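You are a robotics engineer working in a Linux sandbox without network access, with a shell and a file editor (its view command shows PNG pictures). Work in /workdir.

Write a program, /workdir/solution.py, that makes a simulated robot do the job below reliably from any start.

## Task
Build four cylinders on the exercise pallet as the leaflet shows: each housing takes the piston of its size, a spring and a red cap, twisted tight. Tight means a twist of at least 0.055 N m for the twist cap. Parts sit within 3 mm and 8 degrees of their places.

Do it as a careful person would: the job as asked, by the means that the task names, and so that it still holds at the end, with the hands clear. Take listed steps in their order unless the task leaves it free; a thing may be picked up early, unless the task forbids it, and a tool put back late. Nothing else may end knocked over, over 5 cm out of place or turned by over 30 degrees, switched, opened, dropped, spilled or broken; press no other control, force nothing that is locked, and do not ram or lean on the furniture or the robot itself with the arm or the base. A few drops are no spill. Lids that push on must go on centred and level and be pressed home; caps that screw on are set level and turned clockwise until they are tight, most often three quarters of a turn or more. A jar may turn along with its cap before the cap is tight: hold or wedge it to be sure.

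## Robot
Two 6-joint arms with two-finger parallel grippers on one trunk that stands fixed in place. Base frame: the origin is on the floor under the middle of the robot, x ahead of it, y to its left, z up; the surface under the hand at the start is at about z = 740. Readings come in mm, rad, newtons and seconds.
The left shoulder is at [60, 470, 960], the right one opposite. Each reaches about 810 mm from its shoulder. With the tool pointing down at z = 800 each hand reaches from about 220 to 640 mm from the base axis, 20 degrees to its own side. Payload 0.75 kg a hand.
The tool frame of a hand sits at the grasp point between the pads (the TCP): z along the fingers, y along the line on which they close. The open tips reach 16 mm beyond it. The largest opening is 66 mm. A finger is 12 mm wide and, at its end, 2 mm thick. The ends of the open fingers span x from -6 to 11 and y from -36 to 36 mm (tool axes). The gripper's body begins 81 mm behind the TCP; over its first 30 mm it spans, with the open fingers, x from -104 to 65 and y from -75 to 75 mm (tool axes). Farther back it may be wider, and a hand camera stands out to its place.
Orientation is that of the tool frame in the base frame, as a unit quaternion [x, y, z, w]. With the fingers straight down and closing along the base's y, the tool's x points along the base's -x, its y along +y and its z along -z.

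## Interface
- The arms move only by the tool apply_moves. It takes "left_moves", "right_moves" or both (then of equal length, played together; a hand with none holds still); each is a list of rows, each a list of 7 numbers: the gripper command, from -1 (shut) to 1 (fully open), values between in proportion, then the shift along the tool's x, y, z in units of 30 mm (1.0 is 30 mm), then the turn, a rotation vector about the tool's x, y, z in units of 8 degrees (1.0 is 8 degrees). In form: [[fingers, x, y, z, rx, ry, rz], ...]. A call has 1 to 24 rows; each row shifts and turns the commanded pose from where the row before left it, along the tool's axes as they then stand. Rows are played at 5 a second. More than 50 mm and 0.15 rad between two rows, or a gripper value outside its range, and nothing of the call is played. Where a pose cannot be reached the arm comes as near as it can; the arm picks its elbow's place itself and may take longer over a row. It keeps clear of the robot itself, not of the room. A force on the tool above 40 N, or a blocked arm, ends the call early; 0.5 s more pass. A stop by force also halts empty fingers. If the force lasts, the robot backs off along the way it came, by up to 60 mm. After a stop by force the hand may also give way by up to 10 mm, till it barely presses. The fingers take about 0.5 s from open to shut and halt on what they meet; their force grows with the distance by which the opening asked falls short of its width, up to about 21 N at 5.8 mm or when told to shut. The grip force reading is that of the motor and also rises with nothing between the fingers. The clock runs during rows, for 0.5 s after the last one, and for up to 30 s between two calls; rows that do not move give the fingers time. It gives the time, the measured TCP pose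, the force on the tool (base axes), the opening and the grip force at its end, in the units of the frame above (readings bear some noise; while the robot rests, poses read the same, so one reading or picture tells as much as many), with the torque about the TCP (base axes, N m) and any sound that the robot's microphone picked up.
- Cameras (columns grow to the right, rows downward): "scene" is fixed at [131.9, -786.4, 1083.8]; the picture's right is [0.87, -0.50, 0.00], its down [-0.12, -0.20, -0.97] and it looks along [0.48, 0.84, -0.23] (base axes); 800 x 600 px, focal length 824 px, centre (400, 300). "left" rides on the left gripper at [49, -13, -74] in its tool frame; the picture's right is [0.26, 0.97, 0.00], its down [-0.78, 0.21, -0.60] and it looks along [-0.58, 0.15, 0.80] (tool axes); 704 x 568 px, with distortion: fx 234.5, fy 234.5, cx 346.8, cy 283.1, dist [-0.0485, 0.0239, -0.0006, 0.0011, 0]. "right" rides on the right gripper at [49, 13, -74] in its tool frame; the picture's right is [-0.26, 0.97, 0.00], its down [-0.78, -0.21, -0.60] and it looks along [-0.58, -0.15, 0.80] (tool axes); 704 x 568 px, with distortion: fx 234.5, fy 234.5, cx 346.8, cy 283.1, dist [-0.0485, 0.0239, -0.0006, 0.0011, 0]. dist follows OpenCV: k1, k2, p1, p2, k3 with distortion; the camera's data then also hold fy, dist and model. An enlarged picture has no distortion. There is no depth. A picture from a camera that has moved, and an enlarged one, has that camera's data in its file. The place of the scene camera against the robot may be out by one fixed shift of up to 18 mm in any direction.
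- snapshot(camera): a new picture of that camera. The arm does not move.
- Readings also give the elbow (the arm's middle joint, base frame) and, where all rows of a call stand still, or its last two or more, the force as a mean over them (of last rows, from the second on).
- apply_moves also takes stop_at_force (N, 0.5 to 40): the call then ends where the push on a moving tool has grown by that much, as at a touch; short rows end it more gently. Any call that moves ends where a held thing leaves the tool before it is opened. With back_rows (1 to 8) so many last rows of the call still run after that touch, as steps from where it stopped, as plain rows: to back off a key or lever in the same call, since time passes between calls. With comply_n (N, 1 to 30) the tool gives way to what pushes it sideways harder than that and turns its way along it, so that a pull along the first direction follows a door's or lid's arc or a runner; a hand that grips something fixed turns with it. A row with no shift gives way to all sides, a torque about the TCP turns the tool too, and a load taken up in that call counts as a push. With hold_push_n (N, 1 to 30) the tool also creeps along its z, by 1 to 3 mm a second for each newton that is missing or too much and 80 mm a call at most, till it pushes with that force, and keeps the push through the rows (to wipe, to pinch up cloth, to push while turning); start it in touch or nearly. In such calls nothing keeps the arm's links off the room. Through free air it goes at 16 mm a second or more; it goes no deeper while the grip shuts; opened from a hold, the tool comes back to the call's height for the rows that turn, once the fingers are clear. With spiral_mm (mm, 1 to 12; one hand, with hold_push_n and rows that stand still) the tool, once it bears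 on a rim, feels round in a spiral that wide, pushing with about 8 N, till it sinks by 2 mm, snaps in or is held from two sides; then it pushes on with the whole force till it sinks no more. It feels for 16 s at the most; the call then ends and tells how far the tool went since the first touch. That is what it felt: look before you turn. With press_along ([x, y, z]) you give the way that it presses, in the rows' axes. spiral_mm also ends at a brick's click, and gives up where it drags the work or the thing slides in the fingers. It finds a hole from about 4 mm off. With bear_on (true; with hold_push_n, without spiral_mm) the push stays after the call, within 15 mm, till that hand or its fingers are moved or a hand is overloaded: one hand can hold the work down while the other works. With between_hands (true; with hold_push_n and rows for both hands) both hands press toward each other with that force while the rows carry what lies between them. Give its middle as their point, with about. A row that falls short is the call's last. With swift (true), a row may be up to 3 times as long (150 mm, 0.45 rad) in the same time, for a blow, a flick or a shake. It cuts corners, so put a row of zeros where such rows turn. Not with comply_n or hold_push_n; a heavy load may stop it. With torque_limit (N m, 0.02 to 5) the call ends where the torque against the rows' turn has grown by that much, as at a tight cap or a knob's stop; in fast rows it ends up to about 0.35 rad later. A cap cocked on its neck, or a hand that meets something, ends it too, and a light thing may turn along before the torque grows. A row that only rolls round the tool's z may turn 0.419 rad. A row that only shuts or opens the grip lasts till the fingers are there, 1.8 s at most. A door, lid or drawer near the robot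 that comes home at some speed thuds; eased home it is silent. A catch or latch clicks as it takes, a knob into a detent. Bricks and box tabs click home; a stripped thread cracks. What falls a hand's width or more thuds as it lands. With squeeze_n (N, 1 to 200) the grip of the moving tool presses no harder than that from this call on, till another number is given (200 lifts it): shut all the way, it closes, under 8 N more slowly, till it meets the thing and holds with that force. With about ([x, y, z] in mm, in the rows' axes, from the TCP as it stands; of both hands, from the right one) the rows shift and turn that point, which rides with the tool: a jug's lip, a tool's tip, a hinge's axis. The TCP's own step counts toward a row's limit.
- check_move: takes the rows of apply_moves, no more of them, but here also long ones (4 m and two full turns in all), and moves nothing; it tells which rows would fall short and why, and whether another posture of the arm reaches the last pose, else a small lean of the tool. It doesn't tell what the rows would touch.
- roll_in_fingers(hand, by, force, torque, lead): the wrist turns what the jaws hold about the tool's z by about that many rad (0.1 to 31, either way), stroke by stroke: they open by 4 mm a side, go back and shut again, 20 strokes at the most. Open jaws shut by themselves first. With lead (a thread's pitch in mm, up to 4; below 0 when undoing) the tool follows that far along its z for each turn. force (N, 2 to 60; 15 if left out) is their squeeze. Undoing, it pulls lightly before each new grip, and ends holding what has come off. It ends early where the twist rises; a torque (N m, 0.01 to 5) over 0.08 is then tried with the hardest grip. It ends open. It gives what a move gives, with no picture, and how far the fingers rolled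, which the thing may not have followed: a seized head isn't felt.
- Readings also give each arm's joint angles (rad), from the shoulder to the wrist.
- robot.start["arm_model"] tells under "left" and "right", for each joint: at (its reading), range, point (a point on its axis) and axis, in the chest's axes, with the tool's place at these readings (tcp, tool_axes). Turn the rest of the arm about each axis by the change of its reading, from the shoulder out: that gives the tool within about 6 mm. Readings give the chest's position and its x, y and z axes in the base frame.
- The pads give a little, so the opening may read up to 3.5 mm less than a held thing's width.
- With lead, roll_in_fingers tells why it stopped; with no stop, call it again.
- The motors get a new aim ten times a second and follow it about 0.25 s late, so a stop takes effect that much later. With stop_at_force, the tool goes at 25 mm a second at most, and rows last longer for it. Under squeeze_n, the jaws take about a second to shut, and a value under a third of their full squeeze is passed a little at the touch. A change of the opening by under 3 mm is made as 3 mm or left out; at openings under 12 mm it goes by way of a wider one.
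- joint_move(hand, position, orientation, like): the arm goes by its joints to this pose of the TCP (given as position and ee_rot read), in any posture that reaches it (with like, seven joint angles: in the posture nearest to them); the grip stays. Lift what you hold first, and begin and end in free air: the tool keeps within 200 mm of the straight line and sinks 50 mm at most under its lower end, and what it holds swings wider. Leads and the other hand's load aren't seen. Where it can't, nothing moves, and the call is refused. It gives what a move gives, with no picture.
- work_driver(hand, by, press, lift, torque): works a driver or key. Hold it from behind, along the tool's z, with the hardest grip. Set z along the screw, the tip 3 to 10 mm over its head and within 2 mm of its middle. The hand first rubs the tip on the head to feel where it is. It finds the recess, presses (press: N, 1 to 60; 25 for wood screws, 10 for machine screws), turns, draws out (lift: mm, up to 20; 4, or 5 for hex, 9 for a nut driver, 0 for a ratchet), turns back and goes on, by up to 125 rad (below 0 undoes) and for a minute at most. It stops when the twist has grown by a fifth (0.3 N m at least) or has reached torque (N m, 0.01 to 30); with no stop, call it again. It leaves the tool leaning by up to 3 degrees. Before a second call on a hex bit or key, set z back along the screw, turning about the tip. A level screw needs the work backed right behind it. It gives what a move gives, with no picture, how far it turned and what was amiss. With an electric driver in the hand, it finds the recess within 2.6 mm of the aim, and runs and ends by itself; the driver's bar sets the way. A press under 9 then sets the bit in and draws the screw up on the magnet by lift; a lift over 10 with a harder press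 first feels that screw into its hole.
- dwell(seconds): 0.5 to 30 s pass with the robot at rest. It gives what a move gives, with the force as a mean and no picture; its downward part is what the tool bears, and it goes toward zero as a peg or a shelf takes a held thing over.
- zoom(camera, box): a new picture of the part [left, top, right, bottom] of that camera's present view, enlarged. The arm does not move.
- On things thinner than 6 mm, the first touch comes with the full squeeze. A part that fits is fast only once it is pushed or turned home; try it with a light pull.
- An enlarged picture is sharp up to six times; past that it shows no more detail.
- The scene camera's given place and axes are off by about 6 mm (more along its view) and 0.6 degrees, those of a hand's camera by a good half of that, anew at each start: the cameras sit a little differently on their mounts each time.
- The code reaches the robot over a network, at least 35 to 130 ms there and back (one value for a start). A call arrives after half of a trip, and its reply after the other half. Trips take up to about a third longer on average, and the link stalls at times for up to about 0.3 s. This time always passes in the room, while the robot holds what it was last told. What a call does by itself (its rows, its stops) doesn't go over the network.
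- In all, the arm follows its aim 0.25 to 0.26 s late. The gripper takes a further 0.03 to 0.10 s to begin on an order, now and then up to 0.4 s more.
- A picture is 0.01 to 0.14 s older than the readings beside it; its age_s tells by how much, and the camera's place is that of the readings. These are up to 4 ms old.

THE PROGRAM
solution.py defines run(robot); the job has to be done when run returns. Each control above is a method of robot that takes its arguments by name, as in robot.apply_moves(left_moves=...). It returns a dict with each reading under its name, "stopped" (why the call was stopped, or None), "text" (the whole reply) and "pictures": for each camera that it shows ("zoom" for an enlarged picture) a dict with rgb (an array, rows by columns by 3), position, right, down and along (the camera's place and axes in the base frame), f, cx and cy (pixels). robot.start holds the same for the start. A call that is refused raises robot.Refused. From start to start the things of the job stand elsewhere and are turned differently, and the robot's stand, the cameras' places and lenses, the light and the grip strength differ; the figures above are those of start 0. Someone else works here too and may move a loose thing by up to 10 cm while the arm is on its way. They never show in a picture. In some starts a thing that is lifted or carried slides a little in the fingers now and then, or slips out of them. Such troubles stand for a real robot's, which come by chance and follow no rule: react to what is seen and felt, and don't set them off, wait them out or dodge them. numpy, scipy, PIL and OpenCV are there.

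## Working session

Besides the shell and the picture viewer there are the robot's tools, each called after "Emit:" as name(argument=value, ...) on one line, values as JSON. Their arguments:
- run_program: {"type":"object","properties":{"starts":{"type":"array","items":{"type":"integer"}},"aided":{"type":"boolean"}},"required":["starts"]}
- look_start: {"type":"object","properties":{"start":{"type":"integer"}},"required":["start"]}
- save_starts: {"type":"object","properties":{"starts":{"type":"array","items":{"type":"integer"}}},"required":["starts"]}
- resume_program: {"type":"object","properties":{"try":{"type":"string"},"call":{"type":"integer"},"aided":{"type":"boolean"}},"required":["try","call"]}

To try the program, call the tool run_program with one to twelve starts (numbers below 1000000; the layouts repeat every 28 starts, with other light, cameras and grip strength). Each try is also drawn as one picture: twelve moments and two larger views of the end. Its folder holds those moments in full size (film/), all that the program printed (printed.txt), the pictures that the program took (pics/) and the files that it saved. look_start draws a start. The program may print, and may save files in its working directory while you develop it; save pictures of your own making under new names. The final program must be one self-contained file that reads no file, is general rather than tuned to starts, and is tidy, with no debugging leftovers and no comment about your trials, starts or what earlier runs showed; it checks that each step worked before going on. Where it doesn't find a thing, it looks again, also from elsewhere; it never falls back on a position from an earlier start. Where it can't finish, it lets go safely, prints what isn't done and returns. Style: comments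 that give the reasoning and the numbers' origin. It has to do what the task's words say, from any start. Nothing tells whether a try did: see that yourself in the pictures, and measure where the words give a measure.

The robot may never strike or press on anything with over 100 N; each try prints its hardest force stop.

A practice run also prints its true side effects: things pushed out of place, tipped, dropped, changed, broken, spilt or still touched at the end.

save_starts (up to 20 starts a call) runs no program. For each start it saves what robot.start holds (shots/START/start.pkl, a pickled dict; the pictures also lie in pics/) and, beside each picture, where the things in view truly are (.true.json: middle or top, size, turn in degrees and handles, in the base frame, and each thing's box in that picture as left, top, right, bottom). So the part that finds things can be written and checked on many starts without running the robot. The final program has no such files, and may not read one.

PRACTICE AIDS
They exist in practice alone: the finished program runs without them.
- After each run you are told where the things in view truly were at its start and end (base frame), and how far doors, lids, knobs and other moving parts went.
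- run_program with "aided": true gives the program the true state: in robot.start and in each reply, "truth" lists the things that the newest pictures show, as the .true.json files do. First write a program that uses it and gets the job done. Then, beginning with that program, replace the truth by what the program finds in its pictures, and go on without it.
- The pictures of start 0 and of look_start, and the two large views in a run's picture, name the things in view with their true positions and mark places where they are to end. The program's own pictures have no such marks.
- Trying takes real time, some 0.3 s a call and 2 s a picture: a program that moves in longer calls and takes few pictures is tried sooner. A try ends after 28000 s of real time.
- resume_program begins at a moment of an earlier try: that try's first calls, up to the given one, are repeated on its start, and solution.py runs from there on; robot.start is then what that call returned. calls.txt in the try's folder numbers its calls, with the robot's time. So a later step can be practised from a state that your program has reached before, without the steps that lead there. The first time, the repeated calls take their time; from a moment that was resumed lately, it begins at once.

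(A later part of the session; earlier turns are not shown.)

```bash
cd /workdir; cat src/i_job.py
```

```text
from h_planning import *  # DEV
# ---------------------------------------------------------------- the job

LEVEL = 2.5 * DEG  # a seated part measures within 1 degree of upright, one that rests on a rim 4 or more
TIGHT = 0.06  # N m, a little over the task's 0.055
EMPTY = 4.0  # shut fingers read less than this with nothing between them; on a rod they read 7
OVERHEAD = 757.0  # the height at which parts are sought from above: the middle of one on a board


class Job:
    def __init__(self, robot):
        self.arms = [Arm(robot, side) for side in ("left", "right")]
        self.arm = self.arms[0]  # the one at work; the other waits at home
        self.room = Room()
        self.blanks = []  # (kind, point, eye) of spots that a closer look did not bear out
        self.last_seen = {}  # where a part of each kind was before it went missing
        self.twists = {pocket: [] for pocket in LEAFLET}  # what each stroke on its cap felt
        self.pressed = set()  # the pockets whose cap has been pressed down
        self.misses = 0  # how often the held part has failed to go in

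    # ------------------------------------------------------------ getting about

    def by_turn(self):
        """The arms, the one at work first."""
        return sorted(self.arms, key=lambda arm: arm is not self.arm)

    def travel(self, arm, H):
        """Take the hand to H over everything that is known or may be in the way."""
        if arm is not self.arm:
            self.travel(self.arm, self.arm.home)
            self.arm = arm
        P = hand_points(arm, round(arm.opening if arm.held is None else arm.span))
        if arm.held:
            P = np.r_[P, apply(arm.held.pose, arm.held.kind.skin)]
        ends = [apply(T, P) for T in (arm.hand, H)]
        need = min(15, *map(self.room.clearance, ends)) - 1

        def clear(Q):
            # A part not yet seen may stand up to 785 high, so the hand climbs away from both ends.
            least = min(800, *(E[:, 2].min() + 0.4 * norm(Q[0, :2] - E[0, :2]) for E in ends))
            return Q[:, 2].min() > least - 3 and self.room.clearance(Q) > need

        for lift in (0, 0.05, 0.1, 0.15, 0.22, 0.3):
            path = arm.arc(arm.joints(H), lift)
            if all(clear(apply(arm.hand_at(q), P)) for q in path):
                break
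        note("  travel", arm.side, H[:3, 3], "lift", lift, "rows", len(path), "q", arm.joints(H))  # DEV
        arm.follow(path)

    def recover(self):
        """After a mishap: keep what the fingers still hold, and get clear."""
        arm = self.arm
        if arm.held and (arm.width < EMPTY or "left the tool" in str(arm.reply["stopped"])):
            self.last_seen[arm.held.kind] = arm.load.middle
            arm.held = None
        if arm.held is None:
            arm.fingers(max(arm.opening, arm.width + 12))
        if arm.hand[2, 3] < 860:
            with suppress(Mishap):  # a joint may be at its end
                arm.rise(30)
        if arm.adrift:
            arm.anchor()

    # ------------------------------------------------------------ finding

    def missing(self):
        """The kinds of which some are still to be built in."""
        return {kind for pocket, kinds in LEAFLET.items() for kind in kinds[len(self.room.built[pocket]):]}

    def scan(self, point, wanted, least):
        """Look down on the table round a point and bring the list of loose parts
        up to date. Spots count from the score least. Gives the wanted parts seen."""
        point, room = np.array([*point[:2], OVERHEAD]), self.room
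        arm = self.arms[int(point[1] < room.pallet[1, 3])]
        if abs(point[1] - room.pallet[1, 3]) < 80 and point[0] < room.pallet[0, 3]:
            arm = self.arm
        H = viewpoint(arm, point - room.pallet[:3, 1] * max(0, 110 + apply(inv(room.pallet), point)[1] - WALL))
        if H is None:
            return []
        self.travel(arm, H)
        view = arm.look()
        ground, found = Ground(view, point, 120), []
        show(view, [], "scan")  # DEV

        def at_height(p, z):
            return view.eye + (p - view.eye) * (z - view.eye[2]) / (p[2] - view.eye[2])

        def makes(part, p):
            return norm(p - at_height(part.middle, OVERHEAD)) < 10

        for kind in [kind for kind in KINDS if kind in self.missing()]:
            spots = ground.spots(kind)
            old = [part for part in room.loose if part.kind is kind and ground.shows(at_height(part.middle, OVERHEAD), kind.spot + 10)]
            for part in old:
                if not any(makes(part, p) for _, p in spots) or (kind is wanted and norm((part.middle - point)[:2]) < 40):
                    room.loose.remove(part)  # gone, or about to be taken and so measured anew
            for score, p in spots:
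                view.covers = [(part.kind.bulk, part.pose) for part in room.parts if part.kind.spot >= kind.spot]
                if any(part.kind is kind and makes(part, p) for part in room.loose) or not view.shows(p[None])[0]:
                    continue
                looks = [eye for k, q, eye in self.blanks if k is kind and norm(p - q) < 8]
                blank = len(looks) > 2 or any(norm(eye - view.eye) < 45 for eye in looks)
                # Only a part that has strayed can lie on the pallet, or on one of the holder's steps.
                strayed = kind is wanted and kind in self.last_seen and norm((p - self.last_seen[kind])[:2]) < 150
                steps = [at_height(p, top + 8) for _, _, top in HOLDER[:0:-1]]
                place = next((q for q in steps if room.fixtures(q[None]) < 9), p)
                # Many things look like a spring from afar, so unwanted ones count only where they may be in the way.
                worth = score > least if kind is wanted else score > 0.6 and (kind is not SPRING or norm(p - point) < 60)
                if any(makes(part, p) for part in old) or (not blank and (strayed or (worth and room.fixtures(p[None]) > 4))):
                    part = self.recognise(arm, kind, place)
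                    if part:  # a piece of it may have been taken for a smaller part before
                        room.loose = [other for other in room.loose if part.distance(other.middle[None]) > 0] + [part]
                        found.append(part)
                    else:
                        self.blanks.append((kind, p, view.eye))
        return [part for part in found if part.kind is wanted and part in room.loose]

    def recognise(self, arm, kind, p):
        """The part that makes a spot at p, if an enlarged picture bears it out."""
        view = arm.look(p, 58)
        view.covers += self.room.covers()
        score, T = identify(view, kind, p, kind.tilts)
        if kind in self.last_seen:  # it may lean on anything
            score, T = likeliest(view, kind, [(score, T), identify(view, kind, p, ANYHOW)])
        score, T = unsunk(view, kind, (score, T), T)
        part = Part(kind, T)
        note("  recognise", kind.name, score, part.middle, "tilt", angle(T[:3, 2], UP) / DEG, "low", part.lowest, "out", stands_out(view, part))  # DEV
        show(view, [(kind.shape, T)], "rec")  # DEV
        sunk = part.lowest < TABLE - 12 or self.room.fixtures(part.middle[None]) < -3
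        if score < CLEAR or not stands_out(view, part) or sunk or part.lowest > p[2] + 11:
            return None
        view.covers.append((kind.bulk, T))
        settled(part, view.eye, 0)
        part.gaps = Ground(view, np.array([*part.middle[:2], BOARD]), 45).gaps()
        return part

    def seek(self, kind):
        """A loose part of this kind, just measured."""
        room = self.room

        def around(p):  # it has been moved by 100 mm at the most, or has rolled
            return [p + [x, y, 0] for x, y in ((0, 0), (-80, 0), (0, 70), (0, -70), (70, 0))]

        def known():
            return sorted((part for part in room.loose if part.kind is kind), key=self.order)

        if kind in self.last_seen and not any(part.lowest > HOLDER[1][2] for part in known()):
            self.scan(self.last_seen[kind], kind, 0.6)  # it must not lie about unseen
        side = -1 if kind in (SPRING, CAP) else 1  # where its board is
        grid = [(x, side * y) for y in (220, 370, -220, -370, 480, -480) for x in (-50, 110)]
        grid += [(-170, y) for y in (0, 180, -180, 360, -360)] + [(140, 0), (0, 30)]
        for least, aside in ((0.6, [0, 0, 0]), (0.3, [45, 65, 0])):  # the second time, the fingers hide other places
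            places = [apply(room.pallet, np.add([x, y, 0], aside)) for x, y in grid]
            if kind in self.last_seen:
                places = around(self.last_seen[kind]) + sorted(places, key=lambda p: norm(p - self.last_seen[kind]))
            for _ in range(50):
                first = next(iter(known()), None)
                if first and first.lowest > PLATE - 10:  # it has only just been found on the pallet
                    return first
                if not first and not places:
                    break
                point = first.middle if first else places.pop(0)
                for part in self.scan(point, kind, least):
                    if norm((part.middle - point)[:2]) < 40:
                        return part
                if first:
                    note("  GONE", kind.name, point)  # DEV
                    room.loose = [part for part in room.loose if part is not first]
                    self.last_seen[kind] = point
                    places = around(point) + places
            self.blanks = []
        raise Unfinished(f"no {kind.name} was found")

    def order(self, part):
        """A part on the pallet comes first; then those that gave no trouble, and of them the one just set down or else the nearest."""
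        return part.lowest < PLATE - 10, len(self.room.tried_on(part)), norm(part.middle - apply(self.room.pallet, [*STAGES[0], 0]))

    def watch(self, arm, part, reach):
        """Measure a loose part from close by."""
        view = arm.look(part.middle, part.kind.shape.radius + reach + 14)
        view.covers += self.room.covers([part])
        score, T = sight(view, part.kind, part.pose, reach, SLIGHTLY, reach / 2)
        if score < 0.7:
            score, T = either_end(view, part.kind, (score, T))
        score, T = unsunk(view, part.kind, (score, T), part.pose)
        note("  watch", part.kind.name, score, "moved", apply(T, part.kind.middle) - part.middle, "tilt", angle(T[:3, 2], UP) / DEG, "low", Part(part.kind, T).lowest)  # DEV
        show(view, [(part.kind.shape, T)], "watch")  # DEV
        if score < 0.38:  # a piston seen end on shows few of its edges
            self.room.loose.remove(part)
            self.last_seen[part.kind] = part.middle
            raise Mishap(f"the {part.kind.name} is not where it was")
        part.pose = T
        settled(part, view.eye, 1.0)

    def measure_held(self, arm, sunk=False):
        """Measure how the part sits in the fingers. It can only slide, or swing about the line
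        between them; as it mostly has done neither, another pose must fit clearly better. True if it shows."""
        part, kind = arm.held, arm.held.kind
        if arm.width < EMPTY:
            raise Mishap(f"the {kind.name} has slipped out")
        view = arm.look(arm.load.middle, kind.shape.radius + 24)
        view.covers += self.room.covers()
        prior = arm.load.pose  # DEV
        score, T = view.find(kind.shape, [arm.load.pose], 2.5, 0.4)
        if sunk:  # with its foot hidden in the housing, the fit cannot tell its distance
            T = arm.load.pose
        if score < CLEAR:
            for a in (0,) if sunk else range(-60, 61, 20):
                other, S = sight(view, kind, turned(arm.load.pose, rot(arm.hand[:3, 1] * a * DEG), arm.hand[:3, 3]), 8, SLIGHTLY, 4)
                X = inv(arm.hand) @ S
                if other > max(score + 0.1, CLEAR) and abs(apply(X, kind.middle)[1]) < 1.5:
                    score, T = other, S
        X = inv(arm.hand) @ T
        note("  held", score, "slid", X[:3, 3] - part.pose[:3, 3], "swung", angle(X[:3, 2], part.pose[:3, 2]) / DEG, "pitch", angle(X[:3, 2], -UP) / DEG, "w", arm.width, "y", apply(X, UP * kind.grip)[1])  # DEV
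        show(view, [(part.kind.shape, T)], "held", (prior, arm.hand))  # DEV
        if score > CLEAR - 0.05:
            part.pose = X
        return score > CLEAR / 2

    # ------------------------------------------------------------ taking and setting down

    def take(self, part, pocket):
        kind = part.kind
        for _ in range(3):
            grasp = plan(self.room, self.arms, part, pocket)
            if grasp is None:
                self.room.tried.append(pose(p=part.middle))
                raise Mishap(f"no way to grasp the {kind.name}")
            arm, H, way = grasp.arm, grasp.hand, grasp.way
            note(" grasp", arm.side, "cost", grasp.cost, "lean", np.arccos(-H[2, 2]) / DEG, "pitch", angle(-H[:3, 2], part.pose[:3, 2]) / DEG, "way", way, "span", grasp.span, "open", grasp.opening)  # DEV
            self.room.tried.append(H)
            arm.opening = grasp.opening
            # The part is sure to show between the fingers only from straight behind the grasp.
            behind = shifted(H, 40 * H[:3, 2] / H[2, 2])
            self.travel(arm, behind if arm.reaches(behind) else shifted(H, -40 * way))
            middle, axis = part.middle, part.pose[:3, 2]
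            self.watch(arm, part, 16)
            H = turned(shifted(H, part.middle - middle), swing(axis, part.pose[:3, 2]), part.middle)
            if (angle(axis, part.pose[:3, 2]) < 9 * DEG and norm(part.middle - middle) < 6
                    and self.room.clearance(apply(H, hand_points(arm, grasp.opening)), [part]) > 0):
                break
            self.room.tried.pop()
        if apart(arm.hand, shifted(H, -40 * way))[0] > 12:
            arm.glide(shifted(H, -36 * way), 10)
        # Too low only brushes the table, but too high misses a lying part, or the rim of a cap on its head.
        lower, height = (3.5, 2.3) if part.flipped else (0.5, 1.2) if part.lies else (0, 1.2 if kind is CAP else 2.0)
        offset = H[:3, 3] - part.middle - lower * UP
        for tries_left in (2, 1, 0):
            arrived = arm.home_in(pose(H[:3, :3], part.middle + offset), way, (2.0, 2.0, height))
            self.watch(arm, part, 5)
            miss = arm.hand[:3, 3] - part.middle - offset
            if norm(miss[:2]) < 2.8 and abs(miss[2]) < height + 0.5:
                break
            if not (arrived and tries_left):
                raise Mishap(f"the hand did not get to the {kind.name}")
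        arm.fingers(0, kind.squeeze)
        note("  shut", "miss", miss, "w", arm.width)  # DEV
        X = inv(arm.hand) @ part.pose
        X[1, 3] -= apply(X, kind.middle)[1]  # the fingers have centred it
        if kind is SPRING and X[2, 2] > 0:  # its top is the end toward the hand
            X = end_for_end(kind, X)
        # The pads give by up to 3.5 mm; a makeshift grip may have any width.
        if not (-4.5 < arm.width - kind.width < 1.5 if grasp.span == kind.width else arm.width > EMPTY):
            arm.opening = grasp.opening
            raise Mishap(f"the fingers did not close on the {kind.name}")
        arm.held, arm.span = Part(kind, X), grasp.span
        self.room.loose.remove(part)
        arm.rise(32)

    def release(self, arm):
        """Open the fingers and lift them off. Gives the part, where it was let go."""
        part = arm.load
        arm.held = None
        arm.fingers(arm.span + 14, part.kind.squeeze)
        arm.rise(28)
        return part

    def set_down(self, arm, pocket):
        H = way_down(self.room, self.arms, arm, pocket)
        if H is None:
            raise Unfinished(f"there is no place to set the {arm.held.kind.name} down")
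        self.travel(arm, shifted(H, 25 * UP))
        self.measure_held(arm)
        arm.glide(shifted(arm.hand, UP * (TABLE + 7 - arm.load.lowest)), 4)
        lag = arm.lag
        while arm.load.lowest > TABLE + 0.6 and arm.lag < lag + 2:
            arm.shift(-UP * np.clip(arm.load.lowest - TABLE, 1, 2.5))
        note("  set down", arm.load.lowest - TABLE, "tilt", angle(arm.load.pose[:3, 2], UP) / DEG)  # DEV
        self.room.loose.append(self.release(arm))

    # ------------------------------------------------------------ building

    def see_housing(self, arm, pocket, other):
        """The foot of the pocket's housing, as a picture from here has it: its 0.7 mm of play
        and the arm's remaining error, about as much, then cancel. The part other may hide some of it."""
        floor = self.room.floor(pocket)
        if not self.room.built[pocket]:
            return floor
        housing = self.room.built[pocket][0]
        view = arm.look(floor + 18 * UP, 40)
        view.covers += [(other.kind.bulk, other.pose)] + self.room.covers([housing])
        guesses = view.at_depths([pose(p=floor)], housing.kind.middle, (-2, 0, 2))
        score, T = view.find(housing.kind.shape, guesses, 3, 0.5, freedom=3)
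        note("    housing", score, T[:3, 3] - floor, "n", len(getattr(view, "last", [[]])[0]))  # DEV
        show(view, [(housing.kind.shape, T)], "housing", housing.pose)  # DEV
        housing.pose = T if score > 0.45 and norm(T[:3, 3] - floor) < 3.5 else pose(p=floor)
        return housing.pose[:3, 3]

    def insert(self, arm, pocket, az):
        """Bring the held part in short of its place with one edge low. That edge dips
        in, and as the part moves on, the wall that it meets centres it. True if it is in."""
        kind, floor = arm.held.kind, self.room.floor(pocket)
        way, bearing = arm.slant(floor), arm.bearing(floor)
        axes = about_z(bearing)  # outward, sideways, up
        drop = kind.hull[0][0] * np.sin(abs(kind.dip))  # of the low edge below the foot's middle
        entry = axes @ [-kind.short, -0.5, kind.mouth + drop + kind.hover]
        self.travel(arm, carrying(arm.held.pose, floor + entry - 22 * way, az, kind.dip, bearing))
        if not self.measure_held(arm):
            return False
        # A fit is least sure of the distance from the camera, so after two misses it aims nearer, then farther.
        floor = self.see_housing(arm, pocket, arm.load) + axes[:, 0] * (0, 0, -2, 2)[self.misses]
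        H = carrying(arm.held.pose, floor + entry, az, kind.dip, bearing)
        if not reaches_along(arm, H, way):
            return False  # the part has swung in the fingers
        arm.home_in(H, way, (1.0 if kind is SPRING else 1.4, 0.9, 1.2), arm.held.pose[:3, 3])

        def foot():
            return (arm.load.pose[:3, 3] - floor) @ axes

        # Each step goes only onward, so that no joint has to cross its band. The arm also
        # sticks for a step in free air, so a halt counts as a touch only at the mouth.
        lag, heights = arm.lag, []
        for _ in range(16):
            (x, y, z), push = foot(), arm.lag - lag
            heights.append(z)
            note("    lower", foot(), "push", push)  # DEV
            resting = push > 1.3 and kind.mouth - drop - 0.3 < z < entry[2] - 1.3
            onward = resting and x < kind.beyond - 0.5
            if z < kind.goal + 0.4 or push > 5 or (z < kind.safe and push > kind.firm and not onward):
                break
            down = 0.3 if onward else np.clip(z - kind.goal, 1, 2)
            out = kind.beyond - x if resting else -x if z < kind.mouth + drop - 0.5 else 0
            arm.shift(axes @ [np.clip(out, 0.15 * down, 1.5), np.clip(-y - 0.3, 0, 0.6), -down])
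        risen = max(0, foot()[2] - min(heights))  # once it is in, a push against the wall tips it up again
        self.measure_held(arm, sunk=kind.mouth - kind.safe > 2)
        note("  down", foot(), "spare", kind.safe - foot()[2] + risen, "tilt", arm.load.pose[:2, 2] @ axes[:2, :2] / DEG)  # DEV
        return foot()[2] - risen < kind.safe and norm(foot()[:2]) < 4

    def at_home(self, pocket):
        """Whether the picture shows the pocket's last part in its place."""
        arm, built, floor = self.arm, self.room.built[pocket], self.room.floor(pocket)
        part, kind = built[-1], built[-1].kind
        inside = kind in (SPRING, BLUE, BRASS)
        if inside:
            floor = self.see_housing(arm, pocket, part)
        view = arm.look(part.middle, 40)
        view.covers += self.room.covers(built[1:] if inside else built)
        if inside:  # only the rod shows; if it stood too high, it would seem off centre
            rod = built[1].kind
            seat = pose(p=floor + UP * rod.seat)
            score, T = view.find(ROD_ENDS[rod], [seat], 10, 0.3, freedom=2)
            good = score > 0.35 and apart(T, seat)[0] < 2.3
            if kind is SPRING:
                good = good and coiled_round(view, T) and end_bare(view, rod, T)
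            show(view, [(ROD_ENDS[rod], T)], "seated", seat)  # DEV
        else:
            seat = pose(p=floor + UP * kind.seat)
            score, T = sight(view, kind, seat, 5, ((0, 1), (6, 6)), 2)
            off = T[:3, 3] - seat[:3, 3]
            # Until it is pressed, a cap may ride 2 mm high, or 5 degrees aslant.
            high, aslant = (3.5, 6.5 * DEG) if kind is CAP and pocket not in self.pressed else (1.8, LEVEL)
            good = score > 0.4 and norm(off[:2]) < 3.2 and -4 < off[2] < high and angle(T[:3, 2], UP) < aslant
            if good and kind is CAP:  # the fingertips will be aimed by it
                part.pose = pose(T[:3, :3], [*T[:2, 3], seat[2, 3]])
            show(view, [(kind.shape, T)], "seated", seat)  # DEV
        note(" seated?", kind.name, good, score, T[:3, 3] - seat[:3, 3], "tilt", angle(T[:3, 2], UP) / DEG)  # DEV
        return good

    def confirm(self, pocket):
        """Check on the pocket's last part, from two places if need be. If it is
        not home, it then counts as loose where it is seen, or else as missing."""
        room, floor = self.room, self.room.floor(pocket)
        if self.at_home(pocket):
            return True
        arm, H = lookout(room, self.by_turn(), pocket)
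        arm.opening = 56
        self.travel(arm, H)
        if self.at_home(pocket):
            return True
        kind = room.built[pocket].pop().kind
        view = arm.look(floor + UP * (kind.mouth + 8), 50)
        view.covers += room.covers()
        score, T = likeliest(view, kind, [sight(view, kind, pose(p=floor + UP * z), 14, [tilt], 5)
                                          for tilt in SLIGHTLY + kind.tilts[1:] for z in (kind.mouth, (kind.mouth + kind.seat) / 2)])
        note(" astray", score, T[:3, 3] - floor, "tilt", angle(T[:3, 2], UP) / DEG)  # DEV
        show(view, [(kind.shape, T)], "astray")  # DEV
        if score > CLEAR - 0.1:
            room.loose.append(Part(kind, T))
        else:
            self.last_seen[kind] = floor
        return False

    def turn_cap(self, pocket):
        """One stroke with both fingertips pressed on the cap's top. A grip on its rim would take the
        housing along; this way the housing is wedged against the pocket's floor. The twist is felt after
        20 degrees: a fresh cap still runs free there (its stop is at 45), and shoulder and elbow have yet
        to turn back, as they do halfway, when their friction drags the fingertips and weakens the twist."""
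        built = self.room.built[pocket]
        top = apply(built[-1].pose, UP * CAP.shape.height)
        arm, poses = strokes(self.room, self.by_turn(), pocket)
        way, arm.opening = arm.slant(top), SPREAD
        self.travel(arm, shifted(poses[0], -22 * way))
        if not self.confirm(pocket):
            return
        shift = (built[-1].middle - top) * [1, 1, 0]
        poses = [shifted(H, shift) for H in poses]
        arm.opening = SPREAD
        if apart(arm.hand, poses[0])[0] > 40:
            self.travel(arm, shifted(poses[0], -22 * way))
        arm.home_in(shifted(poses[0], 2.5 * UP), way, (1.5, 1.5, 2))
        arm.play([arm.bearing_down(poses[0], PRESS * t) for t in (0.1, 0.25, 0.5, 0.75, 1, 1)])
        self.pressed.add(pocket)
        if angle(built[-1].pose[:3, 2], UP) < LEVEL:  # a cap that sat aslant is only pressed, and then looked at again
            aims, felt = [arm.bearing_down(H, PRESS, onward) for H, onward in zip(poses, poses[1:])], self.twists[pocket]
            arm.play(aims[:6])
            felt.append(arm.twist(top + shift))
            note("  twist", arm.side, "lean", np.arccos(-poses[0][2, 2]) / DEG, "rows", 6, "daz", 0, "F", np.array(arm.reply[arm.side + "_force"]), np.array(felt) * 100)  # DEV
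            if felt[-1] - min(felt[:2]) < TIGHT:  # at its stop, going on would only rub the cap
                arm.play(aims[6:])
        arm.play([arm.bearing_down(arm.hand, PRESS * t) for t in (0.5, 0)])
        arm.rise(22)

    def gain(self, pocket):
        """The twist that the cap has taken in at least two strokes, less that of a free stroke, which is all the
        joints' friction. The fingertips give about 0.006 N m for each newton of their press before they slide."""
        felt = self.twists[pocket]
        return sorted(felt)[-2] - min(felt[:2]) if len(felt) >= 3 else 0.0

    def advance(self, pocket, step):
        """Do the next thing toward this step of the leaflet. True once it is done."""
        kind, built, arm = LEAFLET[pocket][step], self.room.built[pocket], self.arm
        if len(built) > step:
            if kind is CAP and self.gain(pocket) < TIGHT and len(self.twists[pocket]) < 6:
                self.turn_cap(pocket)
                return False
            if kind is CAP: note(" GAIN", self.gain(pocket) * 100, len(self.twists[pocket]))  # DEV
            return self.confirm(pocket)
        self.twists[pocket] = []
        self.pressed.discard(pocket)
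        if arm.held is None:
            self.misses = 0
            self.take(self.seek(kind), pocket)
            return False
        route = arm.span == kind.width and way_in(self.room, arm, kind, arm.held.pose, pocket)
        if not route or self.misses >= 4:
            self.set_down(arm, pocket)
        elif self.insert(arm, pocket, route[1]):
            self.room.build_in(pocket, kind)
            self.release(arm)
        else:
            self.misses += 1
            arm.rise(25)
        return False

    def reconsider(self, pocket, step):
        """A part that was lost or nudged at its pocket may have fallen into place, so it is checked like one set in."""
        room, kind = self.room, LEAFLET[pocket][step]

        def near(p):
            return norm((p - room.floor(pocket))[:2]) < 35

        there = [part for part in room.loose if part.kind is kind and near(part.middle)]
        lost_there = kind in self.last_seen and near(self.last_seen[kind])
        if (there or lost_there) and self.arm.held is None and len(room.built[pocket]) == step:
            room.loose = [part for part in room.loose if part not in there]
            room.build_in(pocket, kind)

    def carry_out(self, pocket, step):
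        shaken, self.room.tried = False, []
        for _ in range(50):
            try:
                if shaken:
                    self.recover()
                    self.reconsider(pocket, step)
                    shaken = False
                if self.advance(pocket, step):
                    return
            except (Mishap, self.arm.robot.Refused) as mishap:
                note("MISHAP", mishap)  # DEV
                shaken = True
        raise Unfinished(f"the {LEAFLET[pocket][step].name} would not go into the {pocket} pocket")

    def work(self):
        if self.room.pallet is None:  # DEV
            self.room.pallet = calibrate(self.arms[::-1])  # DEV
        #FINAL self.room.pallet = calibrate(self.arms[::-1])
        for step, pocket in itertools.product(range(4), LEAFLET):
            if len(self.room.built[pocket]) > step:  # DEV
                continue  # DEV
            self.checkpoint(f"{step} {pocket}")  # DEV
            self.carry_out(pocket, step)
        self.checkpoint("end")  # DEV

    def leave(self):
        """Put down whatever is still held, and take the hand away."""
        arm = self.arm
        for _ in range(3):
            with suppress(Mishap, Unfinished, arm.robot.Refused):
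                if arm.held or arm.adrift:
                    self.recover()
                if arm.held:
                    self.set_down(arm, next(iter(LEAFLET)))
                if self.room.pallet is None:
                    return sweep(arm, arm.home)
                return self.travel(arm, arm.home)

    def report(self):
        for pocket, kinds in LEAFLET.items():
            lacking = [kind.name for kind in kinds[len(self.room.built[pocket]):]]
            if lacking:
                print(f"Not done: the {pocket} cylinder lacks its {', '.join(lacking)}.")
            elif self.gain(pocket) < TIGHT:
                print(f"Not sure: the {pocket} cap is on and was turned, but not felt to be tight.")
            else:
                print(f"The {pocket} cylinder is built; its cap took {self.gain(pocket):.2f} N m.")


def run(robot):
    job = Job(robot)
    try:
        job.work()
    except (Unfinished, Mishap, robot.Refused) as reason:
        print(f"Stopped: {reason}.")
    finally:
        job.leave()
        job.report()
```

```bash
cd /workdir; cat src/h_planning.py src/e_room.py src/c_parts.py
```

```text
from g_calibration import *  # DEV
# ---------------------------------------------------------------- planning
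# The fingers always close across a part's axis. What counts then is the pitch,
# the angle between the hand and that axis: it is the hand's lean once the part
# is upright, and the far pockets are within reach only with a good lean.

PRESS = 22.0  # N on a cap while it is turned; with the joints' friction it stays short of the stop at 40
SPREAD = 28  # the fingers' opening on a cap's top, which leaves each 5 mm to its edge
STAGES = ((-175, 0), (-175, -65), (-175, 65), (-230, 0))  # bare table that both arms reach, from the pallet


@dataclass
class Grasp:
    cost: float
    arm: Arm
    hand: np.ndarray
    way: np.ndarray  # the way in, per mm of height
    span: float
    opening: float


def gripping(kind, turn, pitch, past):
    """The hand's pose in the part's frame."""
    R = leaning(turn, pitch)
    return pose(R, UP * kind.grip + R @ [-kind.aside * np.sin(pitch), 0, past])


def carrying(X, foot, az, tilt, toward):
    """The pose of a hand that leans toward az and puts the foot of a part
    held as X there, the part's top tipped toward another azimuth."""
    R = swing(X[:3, 2], UP)
    R = rot(tilt * level(toward + np.pi / 2)) @ about_z(az + np.pi / 2 - np.arctan2(R[1, 1], R[0, 1])) @ R
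    return pose(R, foot - R @ X[:3, 3])


def strain(arm, H):
    """A cost for a pose: the forearm's roll is the softest joint, near a straight wrist
    or elbow small steps take large turns, the shoulder ends soon, and a hand turned round comes in backward."""
    q = arm.joints(H)
    return 1.2 * abs(q[3]) + np.maximum([0.45 - q[4], 0.9 - q[2], q[1] - 1.16, abs(q[5]) - 0.8], 0) @ [7, 4, 80, 0.8]


def reaches_along(arm, H, way):
    return all(arm.reaches(shifted(H, -way * back)) for back in (-3, 40))


def way_in(room, arm, kind, X, pocket):
    """The best (cost, azimuth of the hand) for setting in a part held as X; None if there is none."""
    floor, options = room.floor(pocket), []
    for turn in np.arange(-70, 71, 10) * DEG:
        az = arm.bearing(floor) + turn
        H = carrying(X, floor + UP * kind.safe, az, kind.dip, arm.bearing(floor))
        lean = angle(H[:3, 2], -UP) / DEG  # past 50 degrees the camera is too low to see into the housing
        if lean < 50 and reaches_along(arm, H, arm.slant(floor)):
            options.append((2 * abs(turn) + strain(arm, H) + 0.4 * max(0, lean - 40), az, H))
    for cost, az, H in sorted(options, key=SCORE):
        if room.clearance(apply(H, hand_points(arm, kind.width + 14)), room.built[pocket]) > 3:
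            return cost, az
    return None


def frames(part):
    """The part's frame with its y level; for a spring, with either end as its top."""
    axis = part.pose[:3, 2]
    for z in (axis, -axis) if part.kind is SPRING else (axis,):
        y = unit(np.cross(UP, z)) if abs(z[2]) < 0.9999 else np.array([0, 1.0, 0])
        yield pose(np.c_[np.cross(y, z), y, z], part.middle - z * part.kind.middle[2])


def proper_grips(room, arm, part, pocket):
    """The hand's poses that take the part as it is set in, as (cost of the way onward, pose, width)."""
    kind = part.kind
    past = -3 if kind in ROD_ENDS and part.lowest > PLATE - 10 else kind.past  # a piston wedged in its bore shows only its end
    # Straight in if it can be, and with some degrees to spare; else by way of
    # the table, where a part can be stood up, or at the least turned round.
    direct = {pitch: way_in(room, arm, kind, inv(gripping(kind, 0, pitch * DEG, past)), pocket) for pitch in range(5, 60, 5)}
    onward = {pitch: 22 for pitch in range(-110, 111, 10)}
    onward |= {pitch: 12 + 0.2 * max(0, abs(pitch - 25) - 30) for pitch in range(-30, 71, 5)}
    onward |= {pitch: route[0] + (12, 1, 0)[sum(bool(direct.get(pitch + d)) for d in (-5, 5))]
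               for pitch, route in direct.items() if route}
    for F, turn, pitch in itertools.product(frames(part), range(0, 360, 15), onward):
        H = F @ gripping(kind, turn * DEG, pitch * DEG, past)
        lean = angle(H[:3, 2], -UP)
        if lean < 53 * DEG and abs(H[2, 1]) < 0.52:  # else the camera or a fingertip would touch the table
            if part.lies:  # a leaning fingertip then reaches low enough with its corner
                H = F @ gripping(kind, turn * DEG, pitch * DEG, kind.past * (1 - np.sin(lean) - abs(H[2, 1])))
            yield onward[pitch], H, kind.width


def makeshift_grips(part):
    """The same for grips that only serve to fetch a lying part from where the hand can hardly turn: end to
    end, or on a piston's disc. The fingers close on a level line, their lower corners 2.2 mm over the table.
    If they close askew, the part turns or is held by its corners."""
    heading = np.arctan2(part.pose[1, 2], part.pose[0, 2])
    leans = np.outer([1, -1], [10, 20, 30, 35, 38, 40, *range(42, 50)]).ravel() * DEG  # at the edge of the reach, few will do
    for (height, span, turn), side, askew, lean in itertools.product(
            part.kind.makeshifts if part.lies else (), (0, 180), range(-42, 43, 3), leans):
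        az = heading + (turn + side + askew) * DEG
        p = apply(part.pose, UP * height) + 4 * np.sin(lean) * level(az)
        p[2] = max(part.lowest + 2.2 + 5.05 * abs(np.sin(lean)), 0 if turn else p[2] - 3)
        yield 26 + 0.008 * askew ** 2, pose(leaning(az, lean), p), span


def overturning_grips(part):
    """The same for a part that stands on its head. The hand leans as far as it can, so that it
    can turn the part by a right angle. The fingertips' lower corners are just past the part's axis."""
    for az, lean in itertools.product(range(0, 360, 15), (-48, -45, -42, 42, 45, 48) if part.flipped else ()):
        R, ahead = leaning(az * DEG, lean * DEG), np.sign(lean)
        corner = np.array([*part.middle[:2], part.lowest + 2.2]) + 0.5 * ahead * level(az * DEG)
        yield 26 + (48 - abs(lean)) / 2, pose(R, corner - 5.05 * ahead * R[:, 0]), part.kind.width


def high_grips(part):
    """The same for a standing part that is hard to get at, as behind the pallet: by its top, and sought in finer steps."""
    top = apply(part.pose, UP * (part.kind.shape.height - 3))
    for az, lean in itertools.product(range(0, 360, 3), range(34, 55, 2) if part.pose[2, 2] > 0.9 and part.kind is not CAP else ()):
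        for R in (leaning(az * DEG, lean * DEG), leaning(az * DEG, -lean * DEG)):
            yield 26, pose(R, top + 2 * R[:, 2]), part.kind.width


def approach(room, arm, part, H, span):
    """The best way in and opening for the hand's pose H, as a Grasp; None if it would hit something."""
    p, best = H[:3, 3], None
    ways = arm.slant(p), arm.slant(p, 0.3), H[:3, 2] / -H[2, 2], -UP
    for (i, way), (j, spare) in itertools.product(enumerate(ways), enumerate((16, 11, 7))):
        cost = 0.4 * i + 0.6 * j
        if (best and cost >= best.cost) or not reaches_along(arm, H, way):
            continue
        P = apply(H, hand_points(arm, span + spare))
        P = np.concatenate([P - way * back for back in (0, 4, 8, 13, 19, 27, 38)])
        hard, soft = room.clearance(P, [part]), part.headroom(P)
        own = part.distance(P)
        # The edge of the board or a hose only nudges a finger aside.
        cost += 2.5 * max(0, 4 - hard) + 1.5 * max(0, 3 - soft) + 1.5 * max(0, 3.5 - own)
        if hard > 1 and soft > -4 and own > 1 and (not best or cost < best.cost):
            best = Grasp(cost, arm, H, way, span, span + spare)
    return best


def plan(room, arms, part, pocket):
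    """The best grasp on a part that is meant for this pocket; None if there is none."""
    options, best = [], None
    for arm in arms:
        for cost, H, span in (*proper_grips(room, arm, part, pocket), *makeshift_grips(part),
                              *overturning_grips(part), *high_grips(part)):
            if arm.reaches(H):
                again = sum(apart(H, failed)[1] < 25 * DEG for failed in room.tried_on(part))
                cost += strain(arm, H) + 8 * abs(H[2, 1]) + 2 * abs(angle(H[:3, 2], -UP) - 22 * DEG) + 5 * again
                options.append((cost, arm, H, span))
    for cost, arm, H, span in sorted(options, key=SCORE):
        if best and cost >= best.cost:
            break
        grasp = approach(room, arm, part, H, span)
        if grasp and (not best or grasp.cost + cost < best.cost):
            best = grasp
            best.cost += cost
    return best


def way_down(room, arms, arm, pocket):
    """The hand's pose that sets the held part down on the table for a better
    grasp: on its foot, or so nearly that it rights itself, or else lying."""
    kind, X = arm.held.kind, arm.held.pose
    stages = [apply(room.pallet, [x, y, TABLE - PLATE]) for x, y in STAGES]
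    space = [min([70] + [norm(part.middle - p) for part in room.loose]) for p in stages]
    stages = [p for p, free in zip(stages, space) if free == max(space)]
    lying = sorted(itertools.product(range(-16, 33, 8), range(-36, 37, 12)), key=norm)
    standing = [(tilt, 0) for tilt in range(0, kind.rights + 1, 6)]
    for tilt, spin in standing + [(kind.tilts[-1][0] + more, spin) for more, spin in lying]:
        stands = tilt <= kind.rights
        R = about_y(tilt * DEG) @ about_z(spin * DEG - np.arctan2(X[2, 1], X[2, 0]))  # tipped so as to bring the hand upright
        options = []
        for stage in stages if stands else stages[:1]:
            parts = [Part(kind, pose(about_z(az * DEG) @ R, stage)) for az in range(0, 360, 20)]
            poses = [shifted(part.pose, UP * (TABLE - part.lowest)) @ inv(X) for part in parts]
            poses = sorted((H for H in poses if reaches_along(arm, H, -UP)
                            and room.clearance(apply(H, hand_points(arm, arm.span + 14))) > 1.2), key=lambda H: strain(arm, H))
            for H in poses[:1] if stands else poses:  # a standing part is the same from all sides
                grasp = plan(room, arms, Part(kind, pose(p=stage) if stands else H @ X), pocket)
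                options.append((strain(arm, H) + (grasp.cost if grasp else 99), H))
        if options:
            return min(options, key=SCORE)[1]
    return None


def lookout(room, arms, pocket):
    """An arm and its pose for a slanting look into a pocket's housing, between the fingers. The first arm is preferred."""
    top, options = room.floor(pocket) + 25 * UP, []
    for arm, lean in itertools.product(arms, range(15, 45, 5)):
        R = leaning(arm.bearing(top), lean * DEG)
        H = pose(R, top - 50 * R[:, 2])
        if arm.reaches(H):
            options.append((lean + 8 * strain(arm, H) + 7 * arms.index(arm), arm, H))
    return min(options, key=SCORE)[1:]


def strokes(room, arms, pocket):
    """The arm, and its poses 4 degrees apart, for turning this pocket's cap by 56 degrees
    clockwise. The first arm is preferred. A leaning fingertip bears with its lower corner."""
    top, options = apply(room.built[pocket][-1].pose, UP * CAP.shape.height), []
    for arm, lean in itertools.product(arms, range(15, 51, 5)):
        axes = [leaning(arm.bearing(top) + turn * DEG, lean * DEG) for turn in range(28, -29, -4)]
        poses = [pose(R, top - R @ [5.05, 0, 0]) for R in axes]
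        if all(reaches_along(arm, H, arm.slant(top)) and within(inverse(arm.side, arm.bearing_down(H, PRESS)), RANGES)
               and room.clearance(apply(H, hand_points(arm, SPREAD)), room.built[pocket]) > 3 for H in (poses[0], poses[-1])):
            cost = max(strain(arm, H) for H in poses) + abs(lean - 25) * DEG + 1.5 * arms.index(arm)
            options.append((cost, arm, poses))
    if not options:
        raise Unfinished("neither hand can twist a cap")
    return min(options, key=SCORE)[1:]
from d_arm import *  # DEV
# ---------------------------------------------------------------- keeping clear

# The pallet in its holder, as three boxes: half length, half width and top.
HOLDER = ((105, 82, 753), (100, 75, 775), (84, 58, PLATE))
WALL = 595.0  # the table ends at a wall 600 mm to the left of the pallet's middle
BODY = 155.0  # check_move finds the hand clear of the robot's body when all of it is ahead of this x


@cache
def hand_points(arm, width):
    """Points on the hand's skin. Past the fingers, the sizes are those given for the gripper's
    body, seen in the scene camera's pictures or felt against the table, with 3 mm to spare."""
    P = []
    for side, d in itertools.product((1, -1), (0, 3, 6, 10, 15, 21, 28, 36, 46, 60)):
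        C = np.array(finger_corners(side, width, d)[4:])
        P += [*C, *(C[:2] + C[2:]) / 2]
    for xs, ys, zs in (((33, 59), (-31, 7) if arm.side == "left" else (-7, 31), (-77, -104)),  # the camera
                       ((-33, 28), (-78, 78), (-94, -127)),  # the rails
                       ((-112, -70), (-28, 28), (-117, -165)),  # the bracket across from the camera
                       ((-35, 35), (-35, 35), (-170, -250))):  # the wrist
        sides = [np.linspace(a, b, abs(b - a) // 20 + 2) for a, b in (xs, ys, zs)]
        P += [(x, y, z) for x, y, z in itertools.product(*sides) if x in xs or y in ys or z == zs[0]]
    return np.array(P, float)


class Room:
    """What the hands must keep clear of."""

    def __init__(self):
        self.pallet = None
        self.loose = []
        self.built = {pocket: [] for pocket in POCKETS}
        self.tried = []  # the hand's poses in the grasps made for the present step

    @property
    def parts(self):
        return sum(self.built.values(), self.loose)

    def floor(self, pocket):
        return apply(self.pallet, [*POCKETS[pocket], -POCKET])

    def build_in(self, pocket, kind):
        self.built[pocket].append(Part(kind, pose(p=self.floor(pocket) + UP * kind.seat)))

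    def tried_on(self, part):
        return [H for H in self.tried if norm(H[:3, 3] - part.middle) < 25]

    def fixtures(self, P):
        """The distance of each point from the holder, the leaflet, the wall and the robot's body."""
        Q = apply(inv(self.pallet), P)
        gaps = [outside((abs(Q[:, :2]) - [length, width]).max(1), P[:, 2] - top) for length, width, top in HOLDER]
        # The leaflet stands 190 mm or more behind the pallet's middle and leans back by 30 degrees.
        front = (190 - Q[:, 0]) * np.cos(30 * DEG) + (P[:, 2] - TABLE) * np.sin(30 * DEG)
        return np.min(gaps + [outside(abs(Q[:, 1]) - 200, front), WALL - Q[:, 1], P[:, 0] - BODY], 0)

    def clearance(self, P, spare=()):
        """The least distance of these points from all but the spared parts."""
        gaps = [P[:, 2].min() - TABLE, self.fixtures(P).min()]
        gaps += [part.distance(P) for part in self.parts
                 if part not in spare and norm(P - part.middle, axis=1).min() < 50]
        return min(gaps)

    def covers(self, spare=()):
        """The parts that may hide others in a picture."""
        return [(part.kind.shape, part.pose) for part in self.parts if part not in spare]
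from b_vision import *  # DEV
# ---------------------------------------------------------------- the things
# All sizes are in mm and were measured by fitting outlines to enlarged pictures.

TABLE, BOARD, PLATE, POCKET = 740.0, 748.0, 792.7, 3.85
CLEAR = 0.55  # true fits find a larger share of a part's edges than this, false ones a smaller
POCKETS = {"far left": (56, 34.1), "far right": (56, -34.1), "near left": (-56, 34.1), "near right": (-56, -34.1)}


class Pallet:
    """The top plate, seen from its middle: pockets, centre hole, outline, label."""
    freedom, colour = 6, None

    def __init__(self):
        E = [ring(2.75, 0, 1, step=0.7)]
        for c in POCKETS.values():
            E += [ring(21.75, 0, -1, c, 4), ring(20.7, 0, 1, c)]
        L, W, cut = 83.1, 57.2, 11
        C = [(L, W - cut, 0), (L - cut, W, 0), (cut - L, W, 0), (-L, W - cut, 0)]
        C += [(-x, -y, 0) for x, y, _ in C]
        E += [stroke(a, b, step=2.5) for a, b in zip(C, C[1:] + C[:1])]
        C = np.array([(-22.65, -57.1, 0), (28, -57.1, 0), (28, -41.1, 0), (-22.65, -41.1, 0)])
        E += [stroke(a, b, np.cross(UP, unit(b - a))) for a, b in zip(C, np.roll(C, -1, 0))]
        self.top = np.concatenate(E)
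        self.floors = [(ring(20.6, -POCKET, 0, c), c) for c in POCKETS.values()]

    def edges(self, eye):
        E = [self.top]
        for F, c in self.floors:
            d = eye - F[:, :3]
            E.append(F[norm(F[:, :2] - d[:, :2] * F[:, 2:3] / d[:, 2:] - c, axis=1) < 20.2])
        return np.concatenate(E)


@dataclass(eq=False)
class Kind:
    name: str
    shape: object
    hull: list  # cylinders (r, z0, z1) that enclose it
    tilts: tuple  # the ways it can rest: (degrees, number of directions), the last one on its side
    spot: float  # the radius of the patch of colour that it makes from above
    grain: float  # the step in which it is sought in a picture
    grip: float  # the height on its axis at which the fingertips take it
    past: float  # how far they reach past the axis
    width: float  # what lies between them then
    short: float  # how far short of its place it comes down
    dip: float  # the angle by which it is tipped then: its far edge low, or below 0 its near edge
    # Heights of its foot over the pocket's floor:
    mouth: float  # as it begins to go in
    safe: float  # from which it may be let go
    goal: float  # to which the fingers take it
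    seat: float  # when it is home
    hover: float = 1.6  # how far over the mouth it is lined up; more if the piston's rod stands in its way
    beyond: float = 1.5  # how far past its place it is led while it rests on the mouth
    firm: float = 1.5  # the push, in mm of the hand's lag, at which it goes no further
    aside: float = 0.0  # how far a leaning hand keeps its lower corners back, for a thin part
    squeeze: float = 200
    odds: float = 1.0  # what a fit of its underside is worth: a bare disc fits anything round, many rings only themselves
    rights: int = 18  # the tilt in degrees from which it still falls onto its foot
    makeshifts: tuple = ()  # other grips on it as it lies: (height on its axis, width, degrees from crosswise)

    def __post_init__(self):
        self.middle = UP * self.shape.height / 2
        self.skin = np.concatenate([ring(r, z, step=6)[:, :3] for r, z0, z1 in self.hull for z in (z0, z1)])
        self.body = np.concatenate([ring(0.8 * r, z, step=r / 3)[:, :3] for r, z0, z1 in self.hull for z in np.arange(z0 + 1, z1, 3)])
        self.bulk = Convex(self.skin + 1.5 * unit(self.skin - self.middle))


def housing(colour, bore):
    shape = Turned(colour, [(17.35, 20, 0.65, 24.15), (17.35, 19.4, 0, 25), (bore, 12.3, 0, 24), (0, 20, 0.65, 4)],
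                   [(20, 0.65, 0), (20, 24.15, 0), (19.4, 25, 0), (17.35, 25, 1), (12.3, 24, -1), (bore, 24, 1)],
                   [(20, 0.65, 24.15)], 1.5)
    return Kind(colour + " housing", shape, [(20, 0, 25)], ((0, 1), (180, 1), (20, 8), (90, 12)), spot=18, grain=1.0,
                grip=15, past=2, width=40, short=2.8, dip=4 * DEG, mouth=POCKET, safe=2.95, goal=1.4, seat=0, odds=0.74)


def piston(colour, r, dip):
    shape = Turned(colour, [(0, r, 0.5, 3.95), (0, 4.27, 0, 23.8), (0, 3.7, 0, 24.4)],
                   [(r, 0.5, 0), (r, 3.95, 0), (4.27, 23.8, 0), (3.7, 24.4, 0), (1.9, 24.4, 1), (4.27, 3.95, 0)],
                   [(r, 0.5, 3.95), (4.27, 3.95, 23.8)], 0.9)
    lying = 90 + np.arctan((r - 4.27) / 19.85) / DEG  # on the rim of its disc and the end of its rod
    return Kind(colour + " piston", shape, [(r, 0, 4), (4.3, 4, 24.4)], ((0, 1), (27, 10), (lying, 30)), spot=6, grain=0.7,
                grip=17, past=2, width=8.5, short=2.8, dip=dip * DEG, mouth=24, safe=19, goal=14.5, seat=2.95,
                makeshifts=((2.2, 2 * r, 0), (12.2, 25, 90)))


PALLET = Pallet()
GREEN, YELLOW, SILVER = housing("green", 10.8), housing("yellow", 10.8), housing("silver", 8.5)
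BLUE, BRASS = piston("blue", 9.75, 7), piston("brass", 7.8, 4)  # the brass one has less play, and wedges if tipped far
ROD_ENDS = {kind: Turned(kind.shape.colour, [(0, 4.27, 0, 23.8), (0, 3.7, 0, 24.4)],
                         [(4.27, 23.8, 0), (3.7, 24.4, 0), (1.9, 24.4, 1)], [(4.27, 22, 23.8)], 0.4) for kind in (BLUE, BRASS)}
SPRING = Kind("black spring", Coil(), [(7, 0, 17.45)], ((0, 1), (90, 19)), spot=6, grain=0.5,
              grip=11.5, past=2, width=14, short=0.8, dip=-8 * DEG, mouth=26.4, safe=23.8, goal=20.5, seat=6.4,
              hover=2.4, beyond=0.8, squeeze=8, makeshifts=((8.7, 18, 0), (8.7, 19, 90)))
CAP = Kind("red cap", Turned("red", [(4.9, 20, 4.4, 7.2), (5.2, 19.2, 4.4, 8), (13.2, 14.6, -0.3, 7.2), (4.9, 7.5, 2.2, 7.2)],
                             [(20, 4.4, 0), (20, 7.2, 0), (4.9, 7.4, 1), (14.6, -0.3, 0), (13.2, -0.3, 0), (7.5, 2.2, 0)],
                             [(20, 4.4, 7.2)], 1.5),
           [(15, 0, 4.4), (20, 4.4, 8)], ((0, 1), (180, 1), (18, 6)), spot=18, grain=1.0,
           grip=3.7, past=0, width=40, short=2.8, dip=2 * DEG, mouth=25.4, safe=24.7, goal=22.6, seat=21.95,
           hover=2.9, beyond=1, firm=2.2, aside=5, odds=1.35, rights=84)
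KINDS = GREEN, YELLOW, SILVER, CAP, BLUE, BRASS, SPRING  # the large ones first

# What the leaflet shows in each pocket, in the order of its steps. The far
# pockets come first, so that no hand has to reach over a part just set in.
LEAFLET = {"far left": (SILVER, BRASS, SPRING, CAP), "far right": (YELLOW, BLUE, SPRING, CAP),
           "near left": (GREEN, BLUE, SPRING, CAP), "near right": (GREEN, BLUE, SPRING, CAP)}


def tipped(T, mid, tilts):
    """T, tipped about its point mid by each (degrees, number of directions)."""
    return [turned(T, rot(T[:3, :3] @ level(2 * np.pi * k / n) * t * DEG), apply(T, mid))
            for t, n in tilts for k in range(n)]


def end_for_end(kind, T):
    return T @ pose(np.diag([-1, 1, -1]), 2 * kind.middle)


def outside(flat, height):
    """The distance from a prism, given those from its wall and from its ends."""
    return np.hypot(np.maximum(flat, 0), np.maximum(height, 0)) + np.minimum(np.maximum(flat, height), 0)


class Part:
    def __init__(self, kind, T):
        self.kind, self.pose = kind, T
        self.gaps = None  # mm by mm round it, the distance from the board and the hoses

    @property
    def middle(self):
        return apply(self.pose, self.kind.middle)

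    @property
    def lowest(self):
        return apply(self.pose, self.kind.skin)[:, 2].min()

    @property
    def lies(self):
        return abs(self.pose[2, 2]) < 0.5

    @property
    def flipped(self):
        return self.pose[2, 2] < -0.7 and self.kind is not SPRING

    def distance(self, P):
        Q = apply(inv(self.pose), P)
        r = np.hypot(Q[:, 0], Q[:, 1])
        return np.min([outside(r - R, np.maximum(z0 - Q[:, 2], Q[:, 2] - z1)) for R, z0, z1 in self.kind.hull])

    def headroom(self, P):
        """The least distance of these points from the low things round it.
        Off its map there may be a plug, 10 mm high, anywhere."""
        if self.gaps is None:
            return np.inf
        cell = np.round(P[:, :2] - self.middle[:2]).astype(int) + len(self.gaps) // 2
        mapped = ((cell >= 0) & (cell < len(self.gaps))).all(1)
        flat = np.where(mapped, self.gaps[tuple(np.where(mapped, cell.T, 0))], -30)
        return outside(flat, P[:, 2] - np.where(mapped, BOARD, TABLE + 10)).min()
```

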